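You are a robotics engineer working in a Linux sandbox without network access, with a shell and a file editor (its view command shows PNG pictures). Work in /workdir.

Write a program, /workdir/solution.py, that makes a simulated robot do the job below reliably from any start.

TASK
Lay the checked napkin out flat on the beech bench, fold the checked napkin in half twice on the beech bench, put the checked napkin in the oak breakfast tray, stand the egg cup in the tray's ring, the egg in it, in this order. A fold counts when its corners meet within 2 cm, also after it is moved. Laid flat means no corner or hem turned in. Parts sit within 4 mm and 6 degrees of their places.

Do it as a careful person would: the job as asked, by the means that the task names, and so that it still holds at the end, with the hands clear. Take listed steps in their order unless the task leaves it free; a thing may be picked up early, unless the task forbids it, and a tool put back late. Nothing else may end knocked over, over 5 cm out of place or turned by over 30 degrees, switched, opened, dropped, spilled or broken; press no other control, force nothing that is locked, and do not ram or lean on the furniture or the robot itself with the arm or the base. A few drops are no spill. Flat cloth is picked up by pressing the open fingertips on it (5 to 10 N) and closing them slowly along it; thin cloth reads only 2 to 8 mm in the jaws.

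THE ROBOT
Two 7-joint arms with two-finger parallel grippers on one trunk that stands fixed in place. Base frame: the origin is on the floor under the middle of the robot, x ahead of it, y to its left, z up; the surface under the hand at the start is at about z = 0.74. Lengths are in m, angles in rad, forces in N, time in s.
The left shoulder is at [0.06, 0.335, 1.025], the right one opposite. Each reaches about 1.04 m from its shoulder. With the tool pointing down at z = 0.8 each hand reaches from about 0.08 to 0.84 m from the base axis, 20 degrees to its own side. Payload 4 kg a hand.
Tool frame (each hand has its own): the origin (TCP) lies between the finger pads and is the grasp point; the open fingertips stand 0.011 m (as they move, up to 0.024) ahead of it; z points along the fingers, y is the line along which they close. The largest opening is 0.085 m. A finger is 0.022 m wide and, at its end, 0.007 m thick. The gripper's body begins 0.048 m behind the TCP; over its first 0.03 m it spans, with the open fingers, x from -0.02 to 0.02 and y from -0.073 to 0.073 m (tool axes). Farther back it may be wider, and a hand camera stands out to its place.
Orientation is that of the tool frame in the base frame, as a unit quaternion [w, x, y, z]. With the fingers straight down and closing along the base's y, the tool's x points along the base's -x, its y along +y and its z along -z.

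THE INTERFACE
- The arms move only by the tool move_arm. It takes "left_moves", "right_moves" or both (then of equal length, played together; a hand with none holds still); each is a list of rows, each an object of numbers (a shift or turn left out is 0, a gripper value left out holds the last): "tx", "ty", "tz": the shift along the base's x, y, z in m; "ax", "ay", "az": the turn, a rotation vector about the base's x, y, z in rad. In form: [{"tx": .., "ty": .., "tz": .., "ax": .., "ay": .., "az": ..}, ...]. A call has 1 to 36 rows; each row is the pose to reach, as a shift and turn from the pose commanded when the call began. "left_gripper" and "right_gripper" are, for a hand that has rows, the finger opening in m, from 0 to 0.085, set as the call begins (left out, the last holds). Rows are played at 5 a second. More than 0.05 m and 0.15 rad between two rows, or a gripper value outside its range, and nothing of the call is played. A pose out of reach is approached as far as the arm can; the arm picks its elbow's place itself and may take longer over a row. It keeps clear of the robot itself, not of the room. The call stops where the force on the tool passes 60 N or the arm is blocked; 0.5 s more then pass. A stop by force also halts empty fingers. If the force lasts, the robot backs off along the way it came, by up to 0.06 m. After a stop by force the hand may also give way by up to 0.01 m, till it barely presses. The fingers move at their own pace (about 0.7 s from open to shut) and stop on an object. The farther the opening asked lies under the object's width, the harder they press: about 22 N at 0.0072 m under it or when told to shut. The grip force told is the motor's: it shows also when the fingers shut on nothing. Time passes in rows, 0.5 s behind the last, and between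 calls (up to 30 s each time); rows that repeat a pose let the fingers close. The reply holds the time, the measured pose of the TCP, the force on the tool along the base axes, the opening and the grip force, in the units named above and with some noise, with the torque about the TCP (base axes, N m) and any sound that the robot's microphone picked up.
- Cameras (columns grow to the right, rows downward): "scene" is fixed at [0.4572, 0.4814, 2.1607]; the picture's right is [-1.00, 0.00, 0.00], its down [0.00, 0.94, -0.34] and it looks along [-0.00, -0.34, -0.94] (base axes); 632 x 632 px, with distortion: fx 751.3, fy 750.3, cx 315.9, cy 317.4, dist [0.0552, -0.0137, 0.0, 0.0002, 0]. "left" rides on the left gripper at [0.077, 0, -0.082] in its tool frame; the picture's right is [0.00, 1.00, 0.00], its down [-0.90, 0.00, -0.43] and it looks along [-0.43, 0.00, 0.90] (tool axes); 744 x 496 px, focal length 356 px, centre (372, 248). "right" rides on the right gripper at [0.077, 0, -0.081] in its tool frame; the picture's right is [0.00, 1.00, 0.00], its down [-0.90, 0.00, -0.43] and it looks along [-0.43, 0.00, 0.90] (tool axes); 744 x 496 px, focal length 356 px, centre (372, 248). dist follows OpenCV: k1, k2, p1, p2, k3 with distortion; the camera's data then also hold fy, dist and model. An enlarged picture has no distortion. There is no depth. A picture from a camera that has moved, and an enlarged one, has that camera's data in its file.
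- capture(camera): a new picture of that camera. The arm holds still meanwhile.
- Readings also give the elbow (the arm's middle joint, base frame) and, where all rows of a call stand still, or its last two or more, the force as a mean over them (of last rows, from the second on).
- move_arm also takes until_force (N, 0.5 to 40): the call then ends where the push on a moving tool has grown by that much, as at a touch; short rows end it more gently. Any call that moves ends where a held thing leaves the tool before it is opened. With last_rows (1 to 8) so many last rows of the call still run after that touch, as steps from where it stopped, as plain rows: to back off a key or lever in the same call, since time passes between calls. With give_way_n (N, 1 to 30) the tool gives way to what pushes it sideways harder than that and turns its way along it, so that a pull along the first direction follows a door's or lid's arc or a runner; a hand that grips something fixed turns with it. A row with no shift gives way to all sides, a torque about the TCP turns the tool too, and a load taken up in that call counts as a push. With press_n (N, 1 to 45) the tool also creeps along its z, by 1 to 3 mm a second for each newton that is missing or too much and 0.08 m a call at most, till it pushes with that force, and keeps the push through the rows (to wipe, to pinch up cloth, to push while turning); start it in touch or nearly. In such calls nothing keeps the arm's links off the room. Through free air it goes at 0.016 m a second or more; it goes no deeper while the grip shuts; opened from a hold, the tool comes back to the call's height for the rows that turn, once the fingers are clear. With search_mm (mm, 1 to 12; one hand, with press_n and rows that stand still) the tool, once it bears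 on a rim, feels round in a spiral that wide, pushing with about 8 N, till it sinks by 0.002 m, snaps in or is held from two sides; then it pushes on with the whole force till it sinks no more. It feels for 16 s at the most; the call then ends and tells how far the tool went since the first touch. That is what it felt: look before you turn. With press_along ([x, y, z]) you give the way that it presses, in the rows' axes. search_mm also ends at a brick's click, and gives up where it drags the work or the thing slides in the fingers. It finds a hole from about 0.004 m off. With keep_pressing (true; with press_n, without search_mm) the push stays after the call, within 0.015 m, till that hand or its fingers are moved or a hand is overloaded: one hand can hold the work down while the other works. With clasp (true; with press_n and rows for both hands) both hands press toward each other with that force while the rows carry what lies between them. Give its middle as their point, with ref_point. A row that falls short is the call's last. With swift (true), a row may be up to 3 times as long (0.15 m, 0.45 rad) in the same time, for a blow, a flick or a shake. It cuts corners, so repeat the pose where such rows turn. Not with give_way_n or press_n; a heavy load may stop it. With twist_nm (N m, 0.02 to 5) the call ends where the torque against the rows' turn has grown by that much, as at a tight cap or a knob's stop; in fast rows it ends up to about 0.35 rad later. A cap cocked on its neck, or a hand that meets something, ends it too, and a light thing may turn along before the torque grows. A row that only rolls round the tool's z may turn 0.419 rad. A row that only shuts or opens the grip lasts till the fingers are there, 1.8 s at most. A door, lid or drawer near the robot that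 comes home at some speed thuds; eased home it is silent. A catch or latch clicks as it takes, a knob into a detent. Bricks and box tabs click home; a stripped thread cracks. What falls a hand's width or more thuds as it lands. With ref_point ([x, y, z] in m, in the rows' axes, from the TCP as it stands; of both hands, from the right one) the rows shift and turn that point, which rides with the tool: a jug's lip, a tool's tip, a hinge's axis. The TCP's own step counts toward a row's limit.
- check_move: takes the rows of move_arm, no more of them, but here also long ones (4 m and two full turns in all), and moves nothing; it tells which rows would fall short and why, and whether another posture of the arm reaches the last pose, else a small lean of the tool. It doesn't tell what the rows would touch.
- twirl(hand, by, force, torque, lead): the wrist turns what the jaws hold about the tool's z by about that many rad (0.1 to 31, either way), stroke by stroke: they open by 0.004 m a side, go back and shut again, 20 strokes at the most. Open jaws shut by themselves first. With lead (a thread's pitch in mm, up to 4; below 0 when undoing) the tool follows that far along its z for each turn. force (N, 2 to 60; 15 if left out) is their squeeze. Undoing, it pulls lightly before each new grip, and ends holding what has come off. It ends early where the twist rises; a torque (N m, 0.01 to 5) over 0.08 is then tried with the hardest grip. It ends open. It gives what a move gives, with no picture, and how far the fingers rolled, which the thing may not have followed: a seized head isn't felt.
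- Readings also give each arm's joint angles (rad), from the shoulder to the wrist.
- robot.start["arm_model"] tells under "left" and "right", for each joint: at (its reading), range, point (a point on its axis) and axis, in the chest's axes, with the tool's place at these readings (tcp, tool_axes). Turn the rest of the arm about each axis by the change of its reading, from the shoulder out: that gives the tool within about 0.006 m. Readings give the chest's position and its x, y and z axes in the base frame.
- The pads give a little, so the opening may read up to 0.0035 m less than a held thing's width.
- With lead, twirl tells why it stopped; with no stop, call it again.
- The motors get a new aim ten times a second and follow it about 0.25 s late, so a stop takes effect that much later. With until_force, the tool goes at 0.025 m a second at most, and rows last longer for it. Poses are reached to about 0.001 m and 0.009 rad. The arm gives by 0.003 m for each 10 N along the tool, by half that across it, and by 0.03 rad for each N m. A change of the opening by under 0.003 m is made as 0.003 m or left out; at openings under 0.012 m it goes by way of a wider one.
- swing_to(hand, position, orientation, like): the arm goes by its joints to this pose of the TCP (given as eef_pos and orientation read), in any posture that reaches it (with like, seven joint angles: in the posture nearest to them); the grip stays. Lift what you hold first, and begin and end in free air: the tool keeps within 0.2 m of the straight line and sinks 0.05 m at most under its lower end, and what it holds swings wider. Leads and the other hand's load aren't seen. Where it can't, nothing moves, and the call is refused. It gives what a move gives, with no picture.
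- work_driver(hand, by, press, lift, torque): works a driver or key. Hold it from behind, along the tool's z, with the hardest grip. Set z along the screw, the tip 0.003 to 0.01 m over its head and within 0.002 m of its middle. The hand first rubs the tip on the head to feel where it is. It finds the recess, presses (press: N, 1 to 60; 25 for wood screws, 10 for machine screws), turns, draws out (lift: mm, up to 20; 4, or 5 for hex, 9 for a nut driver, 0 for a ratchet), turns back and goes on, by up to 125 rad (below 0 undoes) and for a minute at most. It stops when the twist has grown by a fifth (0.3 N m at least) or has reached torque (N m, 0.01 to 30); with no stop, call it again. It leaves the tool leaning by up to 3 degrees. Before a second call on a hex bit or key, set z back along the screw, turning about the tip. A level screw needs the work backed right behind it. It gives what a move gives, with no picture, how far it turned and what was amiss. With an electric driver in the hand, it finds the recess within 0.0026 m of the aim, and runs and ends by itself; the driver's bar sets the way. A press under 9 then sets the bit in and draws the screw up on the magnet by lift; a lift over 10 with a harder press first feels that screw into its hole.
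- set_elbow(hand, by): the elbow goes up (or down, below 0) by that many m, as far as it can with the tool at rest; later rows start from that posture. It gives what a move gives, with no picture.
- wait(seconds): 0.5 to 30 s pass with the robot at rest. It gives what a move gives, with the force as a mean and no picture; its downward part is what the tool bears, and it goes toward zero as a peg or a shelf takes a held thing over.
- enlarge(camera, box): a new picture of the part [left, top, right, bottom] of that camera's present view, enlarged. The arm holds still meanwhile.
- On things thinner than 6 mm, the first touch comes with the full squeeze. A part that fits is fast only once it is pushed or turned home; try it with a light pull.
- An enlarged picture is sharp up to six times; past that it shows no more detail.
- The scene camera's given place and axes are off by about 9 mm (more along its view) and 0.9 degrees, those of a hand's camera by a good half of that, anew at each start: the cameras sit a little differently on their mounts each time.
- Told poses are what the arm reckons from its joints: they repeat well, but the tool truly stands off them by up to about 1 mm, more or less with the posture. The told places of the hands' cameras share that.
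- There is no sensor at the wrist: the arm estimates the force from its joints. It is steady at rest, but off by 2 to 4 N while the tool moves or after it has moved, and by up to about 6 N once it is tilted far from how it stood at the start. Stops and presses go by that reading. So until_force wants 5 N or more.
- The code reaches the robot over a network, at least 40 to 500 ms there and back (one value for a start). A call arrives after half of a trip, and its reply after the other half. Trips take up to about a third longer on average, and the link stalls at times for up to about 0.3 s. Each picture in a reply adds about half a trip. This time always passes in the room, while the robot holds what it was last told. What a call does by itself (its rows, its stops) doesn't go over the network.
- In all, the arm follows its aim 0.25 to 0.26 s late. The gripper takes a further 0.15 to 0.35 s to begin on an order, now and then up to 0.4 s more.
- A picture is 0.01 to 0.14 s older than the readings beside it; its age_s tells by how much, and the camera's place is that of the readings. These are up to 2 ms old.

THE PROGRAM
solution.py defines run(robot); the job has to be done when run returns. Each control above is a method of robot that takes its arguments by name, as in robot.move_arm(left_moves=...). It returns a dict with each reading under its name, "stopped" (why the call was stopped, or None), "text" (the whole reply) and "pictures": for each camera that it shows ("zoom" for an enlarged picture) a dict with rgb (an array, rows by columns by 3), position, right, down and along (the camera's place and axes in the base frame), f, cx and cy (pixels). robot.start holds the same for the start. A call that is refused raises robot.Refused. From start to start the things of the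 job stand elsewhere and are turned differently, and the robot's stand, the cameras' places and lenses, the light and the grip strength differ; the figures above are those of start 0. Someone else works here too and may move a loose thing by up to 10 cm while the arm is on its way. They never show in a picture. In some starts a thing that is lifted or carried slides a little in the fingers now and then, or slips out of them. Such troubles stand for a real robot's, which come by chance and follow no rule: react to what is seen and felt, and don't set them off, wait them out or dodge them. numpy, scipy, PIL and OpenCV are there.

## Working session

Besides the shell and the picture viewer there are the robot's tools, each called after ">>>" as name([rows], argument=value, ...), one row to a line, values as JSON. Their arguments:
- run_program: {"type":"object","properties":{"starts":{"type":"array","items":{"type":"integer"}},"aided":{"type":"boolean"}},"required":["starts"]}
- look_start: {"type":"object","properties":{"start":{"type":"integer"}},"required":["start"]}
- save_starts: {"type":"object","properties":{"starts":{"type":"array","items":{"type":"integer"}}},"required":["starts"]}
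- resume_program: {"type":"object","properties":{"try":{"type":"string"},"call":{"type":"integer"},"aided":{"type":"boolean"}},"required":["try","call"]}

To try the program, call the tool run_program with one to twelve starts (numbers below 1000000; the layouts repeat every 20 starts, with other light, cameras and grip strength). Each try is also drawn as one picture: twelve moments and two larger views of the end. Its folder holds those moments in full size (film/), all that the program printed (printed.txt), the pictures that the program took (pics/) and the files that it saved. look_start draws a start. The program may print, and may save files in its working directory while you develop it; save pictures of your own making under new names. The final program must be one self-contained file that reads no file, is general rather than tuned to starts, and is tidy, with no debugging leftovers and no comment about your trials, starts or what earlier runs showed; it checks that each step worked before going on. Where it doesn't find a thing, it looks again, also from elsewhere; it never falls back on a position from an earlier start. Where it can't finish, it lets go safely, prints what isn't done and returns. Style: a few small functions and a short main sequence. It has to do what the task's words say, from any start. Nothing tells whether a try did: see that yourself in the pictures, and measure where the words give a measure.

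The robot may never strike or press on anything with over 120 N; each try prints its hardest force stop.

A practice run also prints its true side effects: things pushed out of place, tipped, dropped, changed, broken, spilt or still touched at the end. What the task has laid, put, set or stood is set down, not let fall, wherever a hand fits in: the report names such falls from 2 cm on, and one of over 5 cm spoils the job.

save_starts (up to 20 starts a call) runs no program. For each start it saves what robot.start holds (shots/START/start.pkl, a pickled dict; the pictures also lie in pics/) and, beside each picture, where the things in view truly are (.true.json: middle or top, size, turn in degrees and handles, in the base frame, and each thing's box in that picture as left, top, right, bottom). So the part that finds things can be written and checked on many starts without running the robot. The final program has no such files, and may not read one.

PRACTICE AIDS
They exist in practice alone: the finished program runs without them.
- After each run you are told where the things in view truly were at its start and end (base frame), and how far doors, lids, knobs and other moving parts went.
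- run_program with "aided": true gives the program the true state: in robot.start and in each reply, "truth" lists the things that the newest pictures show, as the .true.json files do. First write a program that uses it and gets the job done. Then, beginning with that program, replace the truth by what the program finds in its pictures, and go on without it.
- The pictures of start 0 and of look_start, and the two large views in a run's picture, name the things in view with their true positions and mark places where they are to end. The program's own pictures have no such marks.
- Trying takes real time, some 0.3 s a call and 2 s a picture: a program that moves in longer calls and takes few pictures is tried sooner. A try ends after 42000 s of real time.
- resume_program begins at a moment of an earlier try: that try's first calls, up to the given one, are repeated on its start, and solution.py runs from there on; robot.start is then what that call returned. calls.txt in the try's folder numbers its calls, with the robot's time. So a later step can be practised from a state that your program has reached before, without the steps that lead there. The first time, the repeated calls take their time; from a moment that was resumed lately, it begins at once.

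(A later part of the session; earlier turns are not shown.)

View /tmp/sheet0.png

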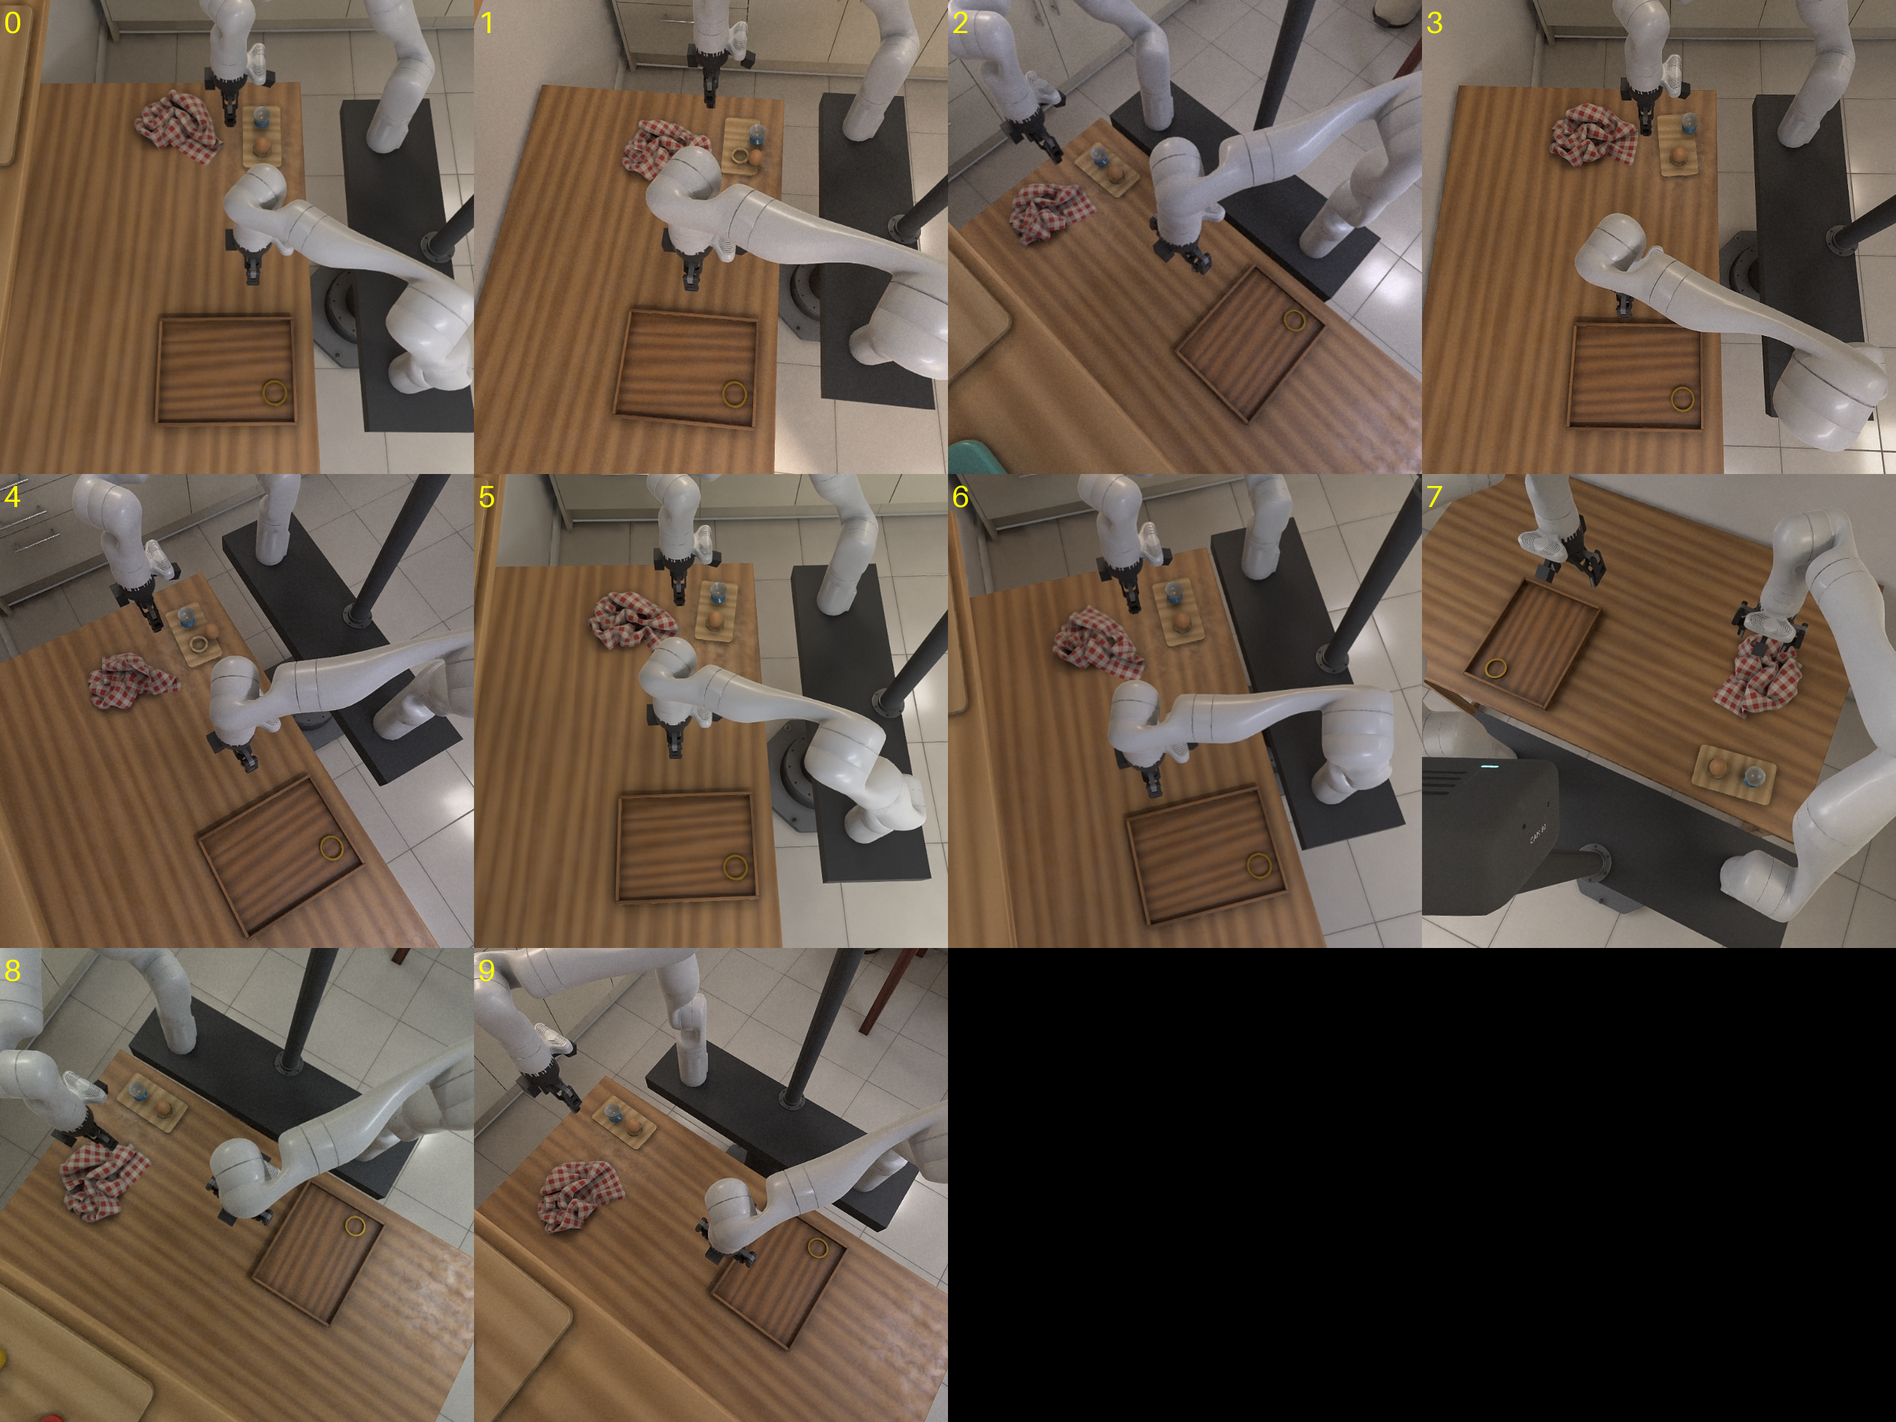

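View /tmp/sheet1.png

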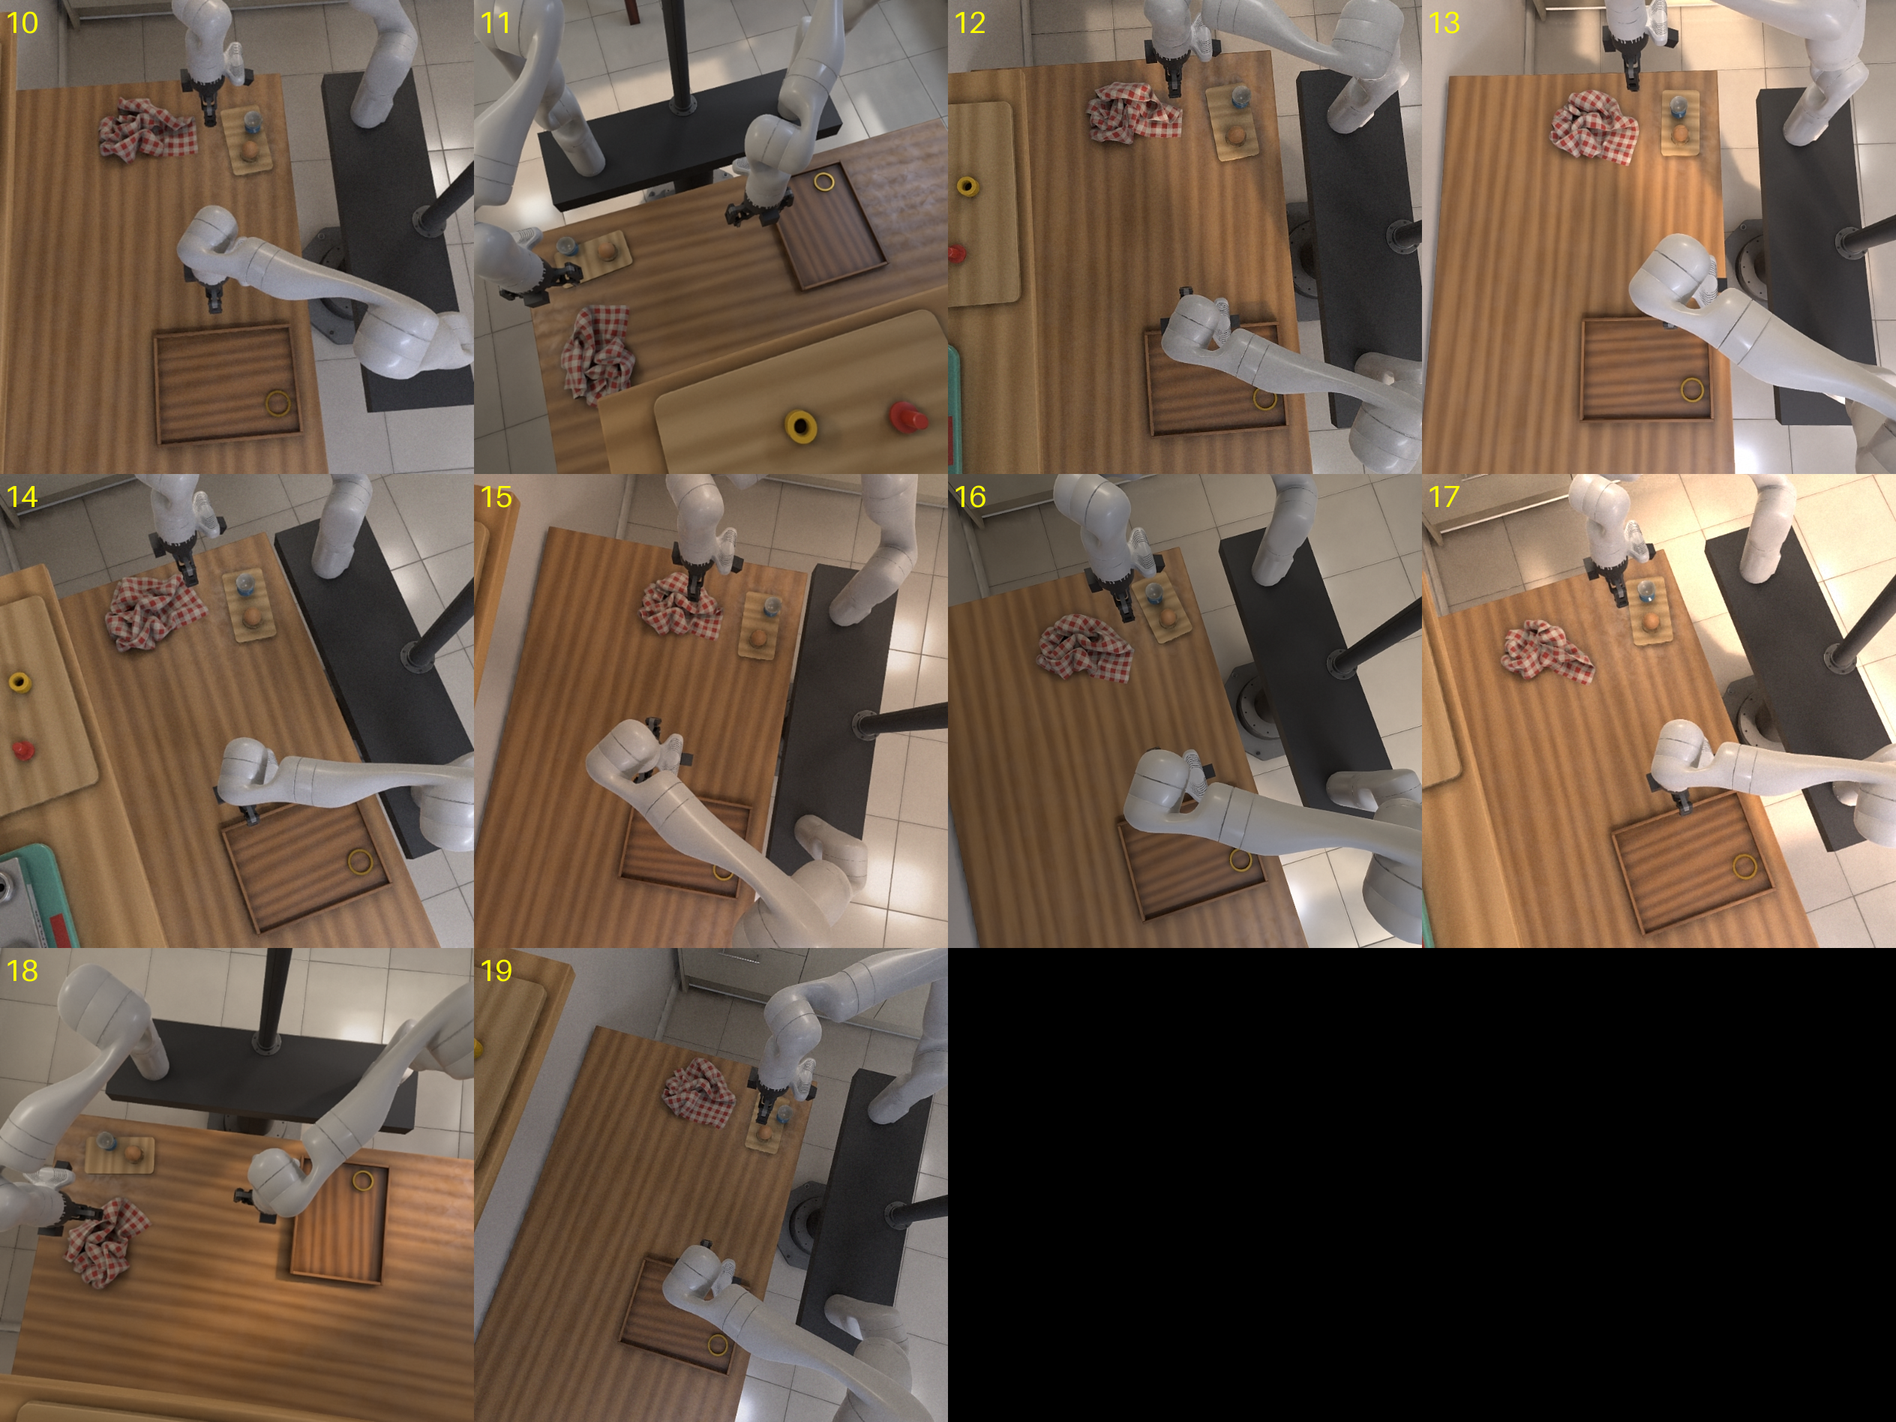

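```bash
cd /workdir; cat > /tmp/sheet.py <<'E'
import sys,json
from PIL import Image, ImageDraw
W=Image.new('RGB',(744*4,496*5))
for s in range(20):
    im=Image.open(f'shots/{s}/pics/000_right.png').convert('RGB')
    ImageDraw.Draw(im).text((5,5),str(s),fill=(255,255,0),font_size=40)
    W.paste(im,((s%4)*744,(s//4)*496))
W=W.resize((W.width*2//3,W.height*2//3),Image.LANCZOS)
W.save(f'/tmp/sheet0.png')
E
python3 /tmp/sheet.py; python3 -c "
import pickle
for s in range(20):
    d=pickle.load(open(f'shots/{s}/start.pkl','rb'))
    print(s,d['left_eef_pos'],d['left_orientation'],d['right_eef_pos'],d['right_orientation'],d['chest position'],d['pictures']['left']['f'],d['pictures']['right']['f'], d['pictures']['left'].keys())
"
```

```text
0 [0.4434, 0.1228, 1.0519] [0.001, 0.0, 1.0, 0.0] [0.488, -0.2391, 1.0596] [0.0, 0.0, 1.0, 0.0] [0.0001, 0.0, 1.0247] 355.8 355.8 dict_keys(['position', 'right', 'down', 'along', 'f', 'cx', 'cy', 'age_s', 'rgb'])
1 [0.4897, 0.2354, 1.0453] [0.0, 0.0, 1.0, 0.0] [0.4975, -0.2194, 1.012] [0.0, 0.0, 1.0, 0.0] [-0.0001, -0.0001, 1.0248] 355.8 355.8 dict_keys(['position', 'right', 'down', 'along', 'f', 'cx', 'cy', 'age_s', 'rgb'])
2 [0.4384, 0.1375, 1.0715] [0.0, 0.0, 1.0, -0.001] [0.463, -0.2834, 1.0474] [0.0, -0.001, 1.0, 0.0] [-0.0001, -0.0001, 1.0247] 355.8 355.8 dict_keys(['position', 'right', 'down', 'along', 'f', 'cx', 'cy', 'age_s', 'rgb'])
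3 [0.5155, 0.1719, 1.0121] [0.0, 0.0, 1.0, 0.0] [0.4867, -0.241, 0.9877] [0.001, -0.001, 1.0, 0.0] [0.0, 0.0, 1.0249] 355.8 355.8 dict_keys(['position', 'right', 'down', 'along', 'f', 'cx', 'cy', 'age_s', 'rgb'])
4 [0.4964, 0.2198, 0.9916] [0.0, 0.002, 1.0, 0.001] [0.5213, -0.153, 1.0037] [0.0, 0.0, 1.0, 0.0] [-0.0001, -0.0001, 1.0249] 355.8 355.8 dict_keys(['position', 'right', 'down', 'along', 'f', 'cx', 'cy', 'age_s', 'rgb'])
5 [0.5182, 0.1643, 1.0162] [0.001, 0.0, 1.0, 0.0] [0.5042, -0.2023, 1.0272] [0.0, 0.0, 1.0, 0.0] [0.0001, -0.0002, 1.0247] 355.8 355.8 dict_keys(['position', 'right', 'down', 'along', 'f', 'cx', 'cy', 'age_s', 'rgb'])
6 [0.4836, 0.2488, 1.0645] [0.001, -0.001, 1.0, 0.0] [0.4398, -0.1347, 1.08] [0.0, 0.0, 1.0, 0.0] [0.0001, -0.0, 1.025] 355.8 355.8 dict_keys(['position', 'right', 'down', 'along', 'f', 'cx', 'cy', 'age_s', 'rgb'])
7 [0.4769, 0.2606, 1.0522] [0.0, -0.001, 1.0, 0.0] [0.5189, -0.1628, 1.0051] [0.001, -0.001, 1.0, 0.001] [-0.0, 0.0001, 1.0249] 355.8 355.8 dict_keys(['position', 'right', 'down', 'along', 'f', 'cx', 'cy', 'age_s', 'rgb'])
8 [0.4453, 0.1142, 1.0672] [0.0, 0.0, 1.0, 0.0] [0.4777, -0.2582, 1.0134] [0.0, 0.0, 1.0, 0.0] [-0.0, 0.0001, 1.0248] 355.8 355.8 dict_keys(['position', 'right', 'down', 'along', 'f', 'cx', 'cy', 'age_s', 'rgb'])
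9 [0.5314, 0.1135, 0.9841] [0.0, 0.0, 1.0, 0.0] [0.473, -0.4121, 1.0492] [0.001, 0.0, 1.0, 0.0] [-0.0, 0.0, 1.0249] 355.8 355.8 dict_keys(['position', 'right', 'down', 'along', 'f', 'cx', 'cy', 'age_s', 'rgb'])
10 [0.5139, 0.1758, 1.0089] [0.0, 0.0, 1.0, 0.0] [0.4957, -0.2229, 1.0367] [0.0, 0.0, 1.0, 0.0] [0.0002, -0.0, 1.0249] 355.8 355.8 dict_keys(['position', 'right', 'down', 'along', 'f', 'cx', 'cy', 'age_s', 'rgb'])
11 [0.458, 0.0395, 0.9915] [-0.001, 0.0, 1.0, 0.001] [0.4834, -0.4264, 1.0011] [0.0, -0.001, 1.0, 0.0] [0.0, 0.0, 1.0249] 355.8 355.8 dict_keys(['position', 'right', 'down', 'along', 'f', 'cx', 'cy', 'age_s', 'rgb'])
12 [0.5157, 0.1688, 1.0191] [-0.001, 0.0, 1.0, -0.001] [0.5082, -0.3681, 1.0376] [0.001, 0.0, 1.0, -0.001] [-0.0001, -0.0001, 1.0249] 355.8 355.8 dict_keys(['position', 'right', 'down', 'along', 'f', 'cx', 'cy', 'age_s', 'rgb'])
13 [0.4403, 0.133, 1.0709] [0.0, 0.0, 1.0, 0.0] [0.5095, -0.3654, 1.023] [0.0, 0.0, 1.0, -0.001] [0.0001, -0.0, 1.0247] 355.8 355.8 dict_keys(['position', 'right', 'down', 'along', 'f', 'cx', 'cy', 'age_s', 'rgb'])
14 [0.5075, 0.1943, 0.9855] [0.0, 0.0, 1.0, 0.0] [0.4617, -0.2865, 1.0835] [0.001, -0.001, 1.0, 0.0] [-0.0, 0.0002, 1.0248] 355.8 355.8 dict_keys(['position', 'right', 'down', 'along', 'f', 'cx', 'cy', 'age_s', 'rgb'])
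15 [0.5137, 0.1762, 1.0148] [0.0, 0.0, 1.0, 0.0] [0.4838, -0.2474, 0.9931] [0.0, -0.001, 1.0, 0.0] [0.0001, -0.0, 1.0248] 355.8 355.8 dict_keys(['position', 'right', 'down', 'along', 'f', 'cx', 'cy', 'age_s', 'rgb'])
16 [0.5151, 0.1731, 1.0337] [-0.001, -0.001, 1.0, -0.001] [0.4898, -0.2358, 1.041] [0.001, 0.0, 1.0, 0.0] [0.0, -0.0002, 1.0249] 355.8 355.8 dict_keys(['position', 'right', 'down', 'along', 'f', 'cx', 'cy', 'age_s', 'rgb'])
17 [0.5016, 0.2097, 1.0334] [0.0, 0.0, 1.0, 0.0] [0.4822, -0.2509, 1.0483] [0.0, 0.0, 1.0, 0.0] [-0.0, -0.0001, 1.025] 355.8 355.8 dict_keys(['position', 'right', 'down', 'along', 'f', 'cx', 'cy', 'age_s', 'rgb'])
18 [0.4584, 0.0401, 1.0] [0.0, -0.002, 1.0, -0.002] [0.5336, -0.3796, 1.0061] [0.001, -0.001, 1.0, 0.0] [0.0001, -0.0, 1.0248] 355.8 355.8 dict_keys(['position', 'right', 'down', 'along', 'f', 'cx', 'cy', 'age_s', 'rgb'])
19 [0.4923, 0.321, 0.9781] [0.0, 0.0, 1.0, 0.0] [0.4446, -0.1173, 1.0565] [0.0, 0.0, 1.0, 0.0] [0.0001, 0.0, 1.0249] 355.8 355.8 dict_keys(['position', 'right', 'down', 'along', 'f', 'cx', 'cy', 'age_s', 'rgb'])
```

View /tmp/sheet0.png

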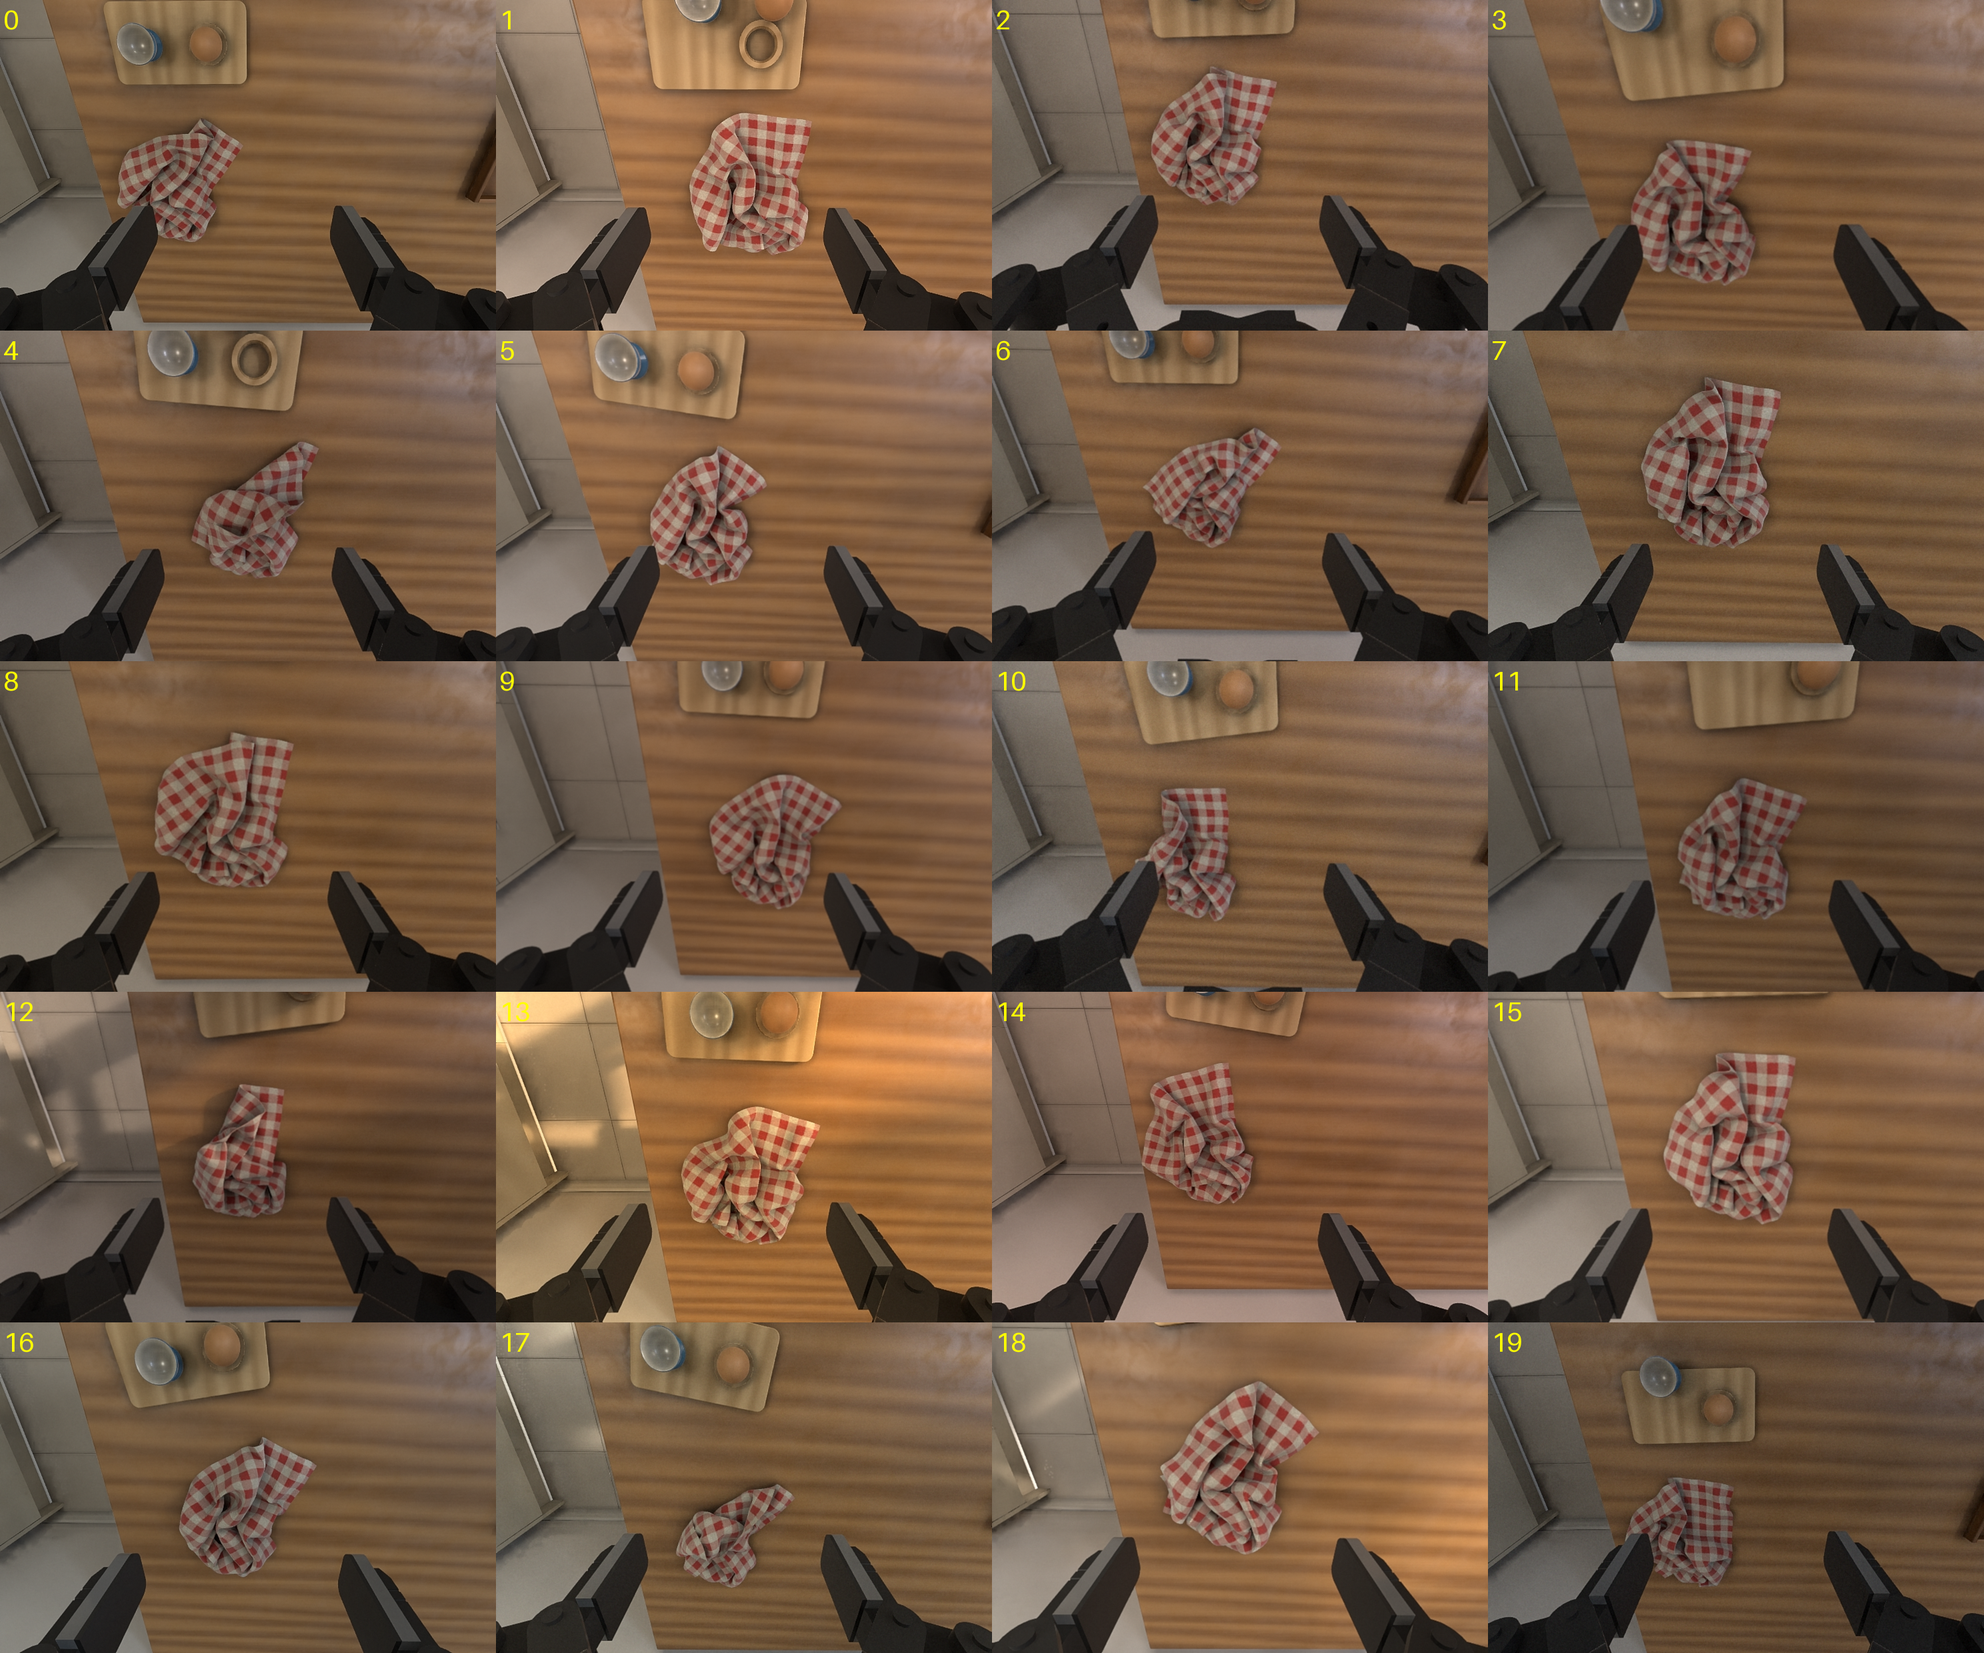

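```bash
mkdir -p /workdir/dev && cd /workdir && cat > dev/lib0.py <<'E'
import numpy as np, time, pickle
from scipy.spatial.transform import Rotation as Rot

def down(yaw=0.0, tilt=0.0, tilt_dir=0.0):
    R = Rot.from_euler('z', yaw) * Rot.from_quat([0, 1, 0, 0])
    if tilt:
        ax = np.array([np.sin(tilt_dir), -np.cos(tilt_dir), 0.0])
        R = Rot.from_rotvec(ax * tilt) * R
    return R

class Bot:
    def __init__(s, robot):
        s.r = robot; s.last = robot.start; s.n = 0
    def pos(s, h): return np.array(s.last[h + '_eef_pos'])
    def rot(s, h):
        w, x, y, z = s.last[h + '_orientation']; return Rot.from_quat([x, y, z, w])
    def note(s, r, tag=''):
        if 'left_eef_pos' in r: s.last = r
        s.n += 1
        print(f"[{s.n}] {tag} t={r.get('time_s')} stop={r.get('stopped')} pics={list(r.get('pictures', {}))}", ' | '.join(f"{h[0]} {r[h+'_eef_pos']} F{r[h+'_contact_force']} o{r[h+'_opening']} g{r[h+'_grip_force']}" for h in ('left','right') if h+'_eef_pos' in r))
        return r
    def nap(s):
        for t in s.last.get('truth', []) if isinstance(s.last.get('truth'), list) else s.last.get('truth', {}).get('things', []):
            if t['name'] == 'checked napkin': return t
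    def path(s, paths, grip=None, tag='', **kw):
        n = len(next(iter(paths.values())))
        for i in range(0, n, 36):
            a = dict(kw)
            for h, P in paths.items():
                p0, R0 = s.pos(h), s.rot(h)
                rows = []
                for p, R in P[i:i + 36]:
                    d = p - p0; v = (R * R0.inv()).as_rotvec()
                    rows.append(dict(zip(('tx','ty','tz','ax','ay','az'), map(float, (*d, *v)))))
                a[h + '_moves'] = rows
                if grip and h in grip: a[h + '_gripper'] = float(grip[h])
            r = s.note(s.r.move_arm(**a), tag)
            if r['stopped']: break
        return r
    def go(s, step=0.04, grip=None, tag='', hold=0, kw={}, **goals):
        n = 1
        G = {}
        for h, g in goals.items():
            p, R = g if isinstance(g, tuple) else (g, None)
            p = s.pos(h) if p is None else np.array(p, float); R = s.rot(h) if R is None else R
            G[h] = (p, R)
            n = max(n, int(np.ceil(np.linalg.norm(p - s.pos(h)) / step)), int(np.ceil((R * s.rot(h).inv()).magnitude() / 0.13)))
        paths = {}
        for h, (p, R) in G.items():
            p0, R0 = s.pos(h), s.rot(h); v = (R * R0.inv()).as_rotvec()
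            paths[h] = [(p0 + (p - p0) * k / n, Rot.from_rotvec(v * k / n) * R0) for k in list(range(1, n + 1)) + [n] * hold]
        return s.path(paths, grip, tag, **kw)
    def still(s, hands, n=1, grip=None, tag='', **kw):
        a = dict(kw)
        for h in hands:
            a[h + '_moves'] = [{'tx': 0.0}] * n
            if grip is not None: a[h + '_gripper'] = float(grip)
        return s.note(s.r.move_arm(**a), tag)
    def cap(s, cam):
        r = s.r.capture(camera=cam); s.note(r, 'cap ' + cam); return r['pictures'][cam]
E
cat > dev/e1.py <<'E'
def run(robot):
    b = Bot(robot)
    print(robot.start['truth'])
    t = b.nap()
    c = np.array(t['own_corners'][3]); 
    d = np.array([0.2, -0.98, 0])
    p = c + 0.035 * d
    yaw = np.arctan2(d[1], d[0])   # closing across the diagonal
    yaw = yaw + np.pi if yaw < -np.pi/2 else yaw
    R = down(yaw)
    r = b.go(right=(np.array([p[0], p[1], 0.86]), R), left=np.array([0.45, 0.35, 1.05]), grip={'right': 0.04})
    print(r['text']); print(r.keys())
    b.cap('right')
    b.go(right=(np.array([p[0], p[1], 0.775]), R))
    r = b.go(right=(np.array([p[0], p[1], 0.755]), R), step=0.004, kw=dict(until_force=5))
    print(r['text'])
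    r = b.still(['right'], 4, press_n=7)
    print(r['text'])
    b.cap('right')
    for g in (0.03, 0.02, 0.0):
        r = b.still(['right'], 3, grip=g, press_n=7)
    print(r['text'])
    b.cap('right')
    b.go(right=(np.array([p[0], p[1], 0.85]), R), step=0.02)
    b.cap('right'); print(b.nap())
    b.go(right=(np.array([0.6, -0.2, 1.05]), R), step=0.03)
    b.cap('scene'); print(b.nap())
    b.go(right=(np.array([0.6, -0.1, 1.32]), down(0)), step=0.03, left=(np.array([0.55,0.35,1.05]), down(-np.pi/2, 1.1, -np.pi/2)))
    b.cap('scene'); print(b.nap())
    b.cap('left'); print(b.nap())
    robot.wait(seconds=2)
    b.cap('left'); print(b.nap())
E
cat dev/lib0.py dev/e1.py > solution.py
```

```text
(no output)
```

>>> run_program(starts=[0], aided=true)

```text
start 0: the program ran to its end; ended at 27 s after 19 calls; force stops 0; side effects: napkin is still touched; picture: runs/002_start0/film.png
truly, at the start (base frame, m): checked napkin middle [0.657, -0.38, 0.758], its own corners [[0.707, -0.352, 0.74], [0.75, -0.432, 0.742], [0.629, -0.442, 0.74], [0.566, -0.247, 0.741]], 27% lying open; beech bench top [0.685, 0.14, 0.74], turned -90.0 degrees; oak breakfast tray top [0.543, 0.32, 0.746], turned -90.0 degrees; egg cup middle [0.405, -0.385, 0.771], turned 0.0 degrees; boiled egg middle [0.405, -0.295, 0.777], turned 0.0 degrees; egg board middle [0.405, -0.34, 0.752], turned 0.0 degrees; oak breakfast tray middle [0.505, 0.32, 0.751], turned -90.0 degrees
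truly, at the end (base frame, m): checked napkin middle [0.603, -0.168, 0.906], its own corners [[0.581, -0.14, 0.818], [0.639, -0.32, 0.741], [0.58, -0.14, 0.816], [0.575, -0.139, 1.17]], 20% lying open; beech bench top [0.685, 0.14, 0.74], turned -90.0 degrees; oak breakfast tray top [0.543, 0.32, 0.746], turned -90.0 degrees; egg cup middle [0.405, -0.385, 0.771], turned 0.0 degrees; boiled egg middle [0.405, -0.295, 0.777], turned 0.0 degrees; oak breakfast tray middle [0.505, 0.32, 0.751], turned -90.0 degrees
ow: [0.3801, -0.4049, 1.288]
right joints allow a turn about the tool's z of: [5.585, -2.269]
chest position: [-0.0, 0.0001, 1.0247]
chest axes: [[1.0, 0.0, 0.0001], [0.0, 1.0, -0.0001], [-0.0001, 0.0001, 1.0]]
[10] cap right t=None stop=None pics=['right'] 
[11]  t=18.5 stop=None pics=[] l [0.4498, 0.3496, 1.0499] F[-0.2, -0.9, 0.1] o0.085 g0.1 | r [0.5717, -0.2819, 0.8468] F[0.2, 0.8, 0.2] o0.002 g6.1
[12] cap right t=None stop=None pics=['right'] 
{'name': 'checked napkin', 'centre': [0.652, -0.375, 0.763], 'corners': [[0.539, -0.411, 0.741], [0.67, -0.482, 0.755], [0.772, -0.373, 0.753], [0.562, -0.254, 0.84]], 'top_z': 0.84, 'own_corners': [[0.707, -0.352, 0.741], [0.75, -0.432, 0.742], [0.627, -0.442, 0.741], [0.562, -0.254, 0.84]], 'lies_open': 0.29}
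[13]  t=20.8 stop=None pics=[] l [0.4499, 0.3495, 1.05] F[0.3, -0.3, 0.1] o0.085 g0.1 | r [0.6007, -0.2001, 1.0497] F[0.2, -1.5, -2.6] o0.002 g5.7
[14] cap scene t=None stop=None pics=['scene'] 
{'name': 'checked napkin', 'centre': [0.627, -0.27, 0.813], 'corners': [[0.484, -0.296, 0.753], [0.714, -0.454, 0.741], [0.751, -0.283, 0.746], [0.59, -0.172, 1.043]], 'top_z': 1.043, 'own_corners': [[0.662, -0.264, 0.741], [0.714, -0.454, 0.741], [0.563, -0.279, 0.744], [0.59, -0.172, 1.043]], 'lies_open': 0.35}
[15]  t=23.9 stop=None pics=[] l [0.503, 0.3505, 1.0499] F[-2.1, -0.4, 2.2] o0.085 g0.0 | r [0.6, -0.1542, 1.1781] F[-0.9, 0.6, -1.9] o0.002 g5.6
[16] cap scene t=None stop=None pics=['scene'] 
{'name': 'checked napkin', 'centre': [0.603, -0.167, 0.906], 'corners': [[0.515, -0.108, 0.81], [0.639, -0.32, 0.741], [0.688, -0.259, 0.741], [0.648, -0.082, 0.807]], 'top_z': 1.17, 'own_corners': [[0.582, -0.133, 0.818], [0.639, -0.32, 0.741], [0.582, -0.132, 0.816], [0.574, -0.138, 1.17]], 'lies_open': 0.2}
[17] cap left t=None stop=None pics=['left'] 
{'name': 'checked napkin', 'centre': [0.603, -0.167, 0.906], 'corners': [[0.515, -0.108, 0.81], [0.639, -0.32, 0.741], [0.688, -0.259, 0.741], [0.648, -0.082, 0.807]], 'top_z': 1.17, 'own_corners': [[0.582, -0.133, 0.818], [0.639, -0.32, 0.741], [0.582, -0.132, 0.816], [0.574, -0.138, 1.17]], 'lies_open': 0.2}
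[18] cap left t=None stop=None pics=['left'] 
{'name': 'checked napkin', 'centre': [0.603, -0.167, 0.906], 'corners': [[0.515, -0.108, 0.81], [0.639, -0.32, 0.741], [0.688, -0.259, 0.741], [0.648, -0.082, 0.807]], 'top_z': 1.17, 'own_corners': [[0.582, -0.133, 0.818], [0.639, -0.32, 0.741], [0.582, -0.132, 0.816], [0.574, -0.138, 1.17]], 'lies_open': 0.2}
```

```bash
ls /workdir /workdir/*/ | head -60
```

```text
/workdir:
dev
pics
runs
shots
solution.py
start0

/workdir/dev/:
e1.py
lib0.py

/workdir/pics/:

/workdir/runs/:
002_start0

/workdir/shots/:
0
1
10
11
12
13
14
15
16
17
18
19
2
3
4
5
6
7
8
9

/workdir/start0/:
pics
```

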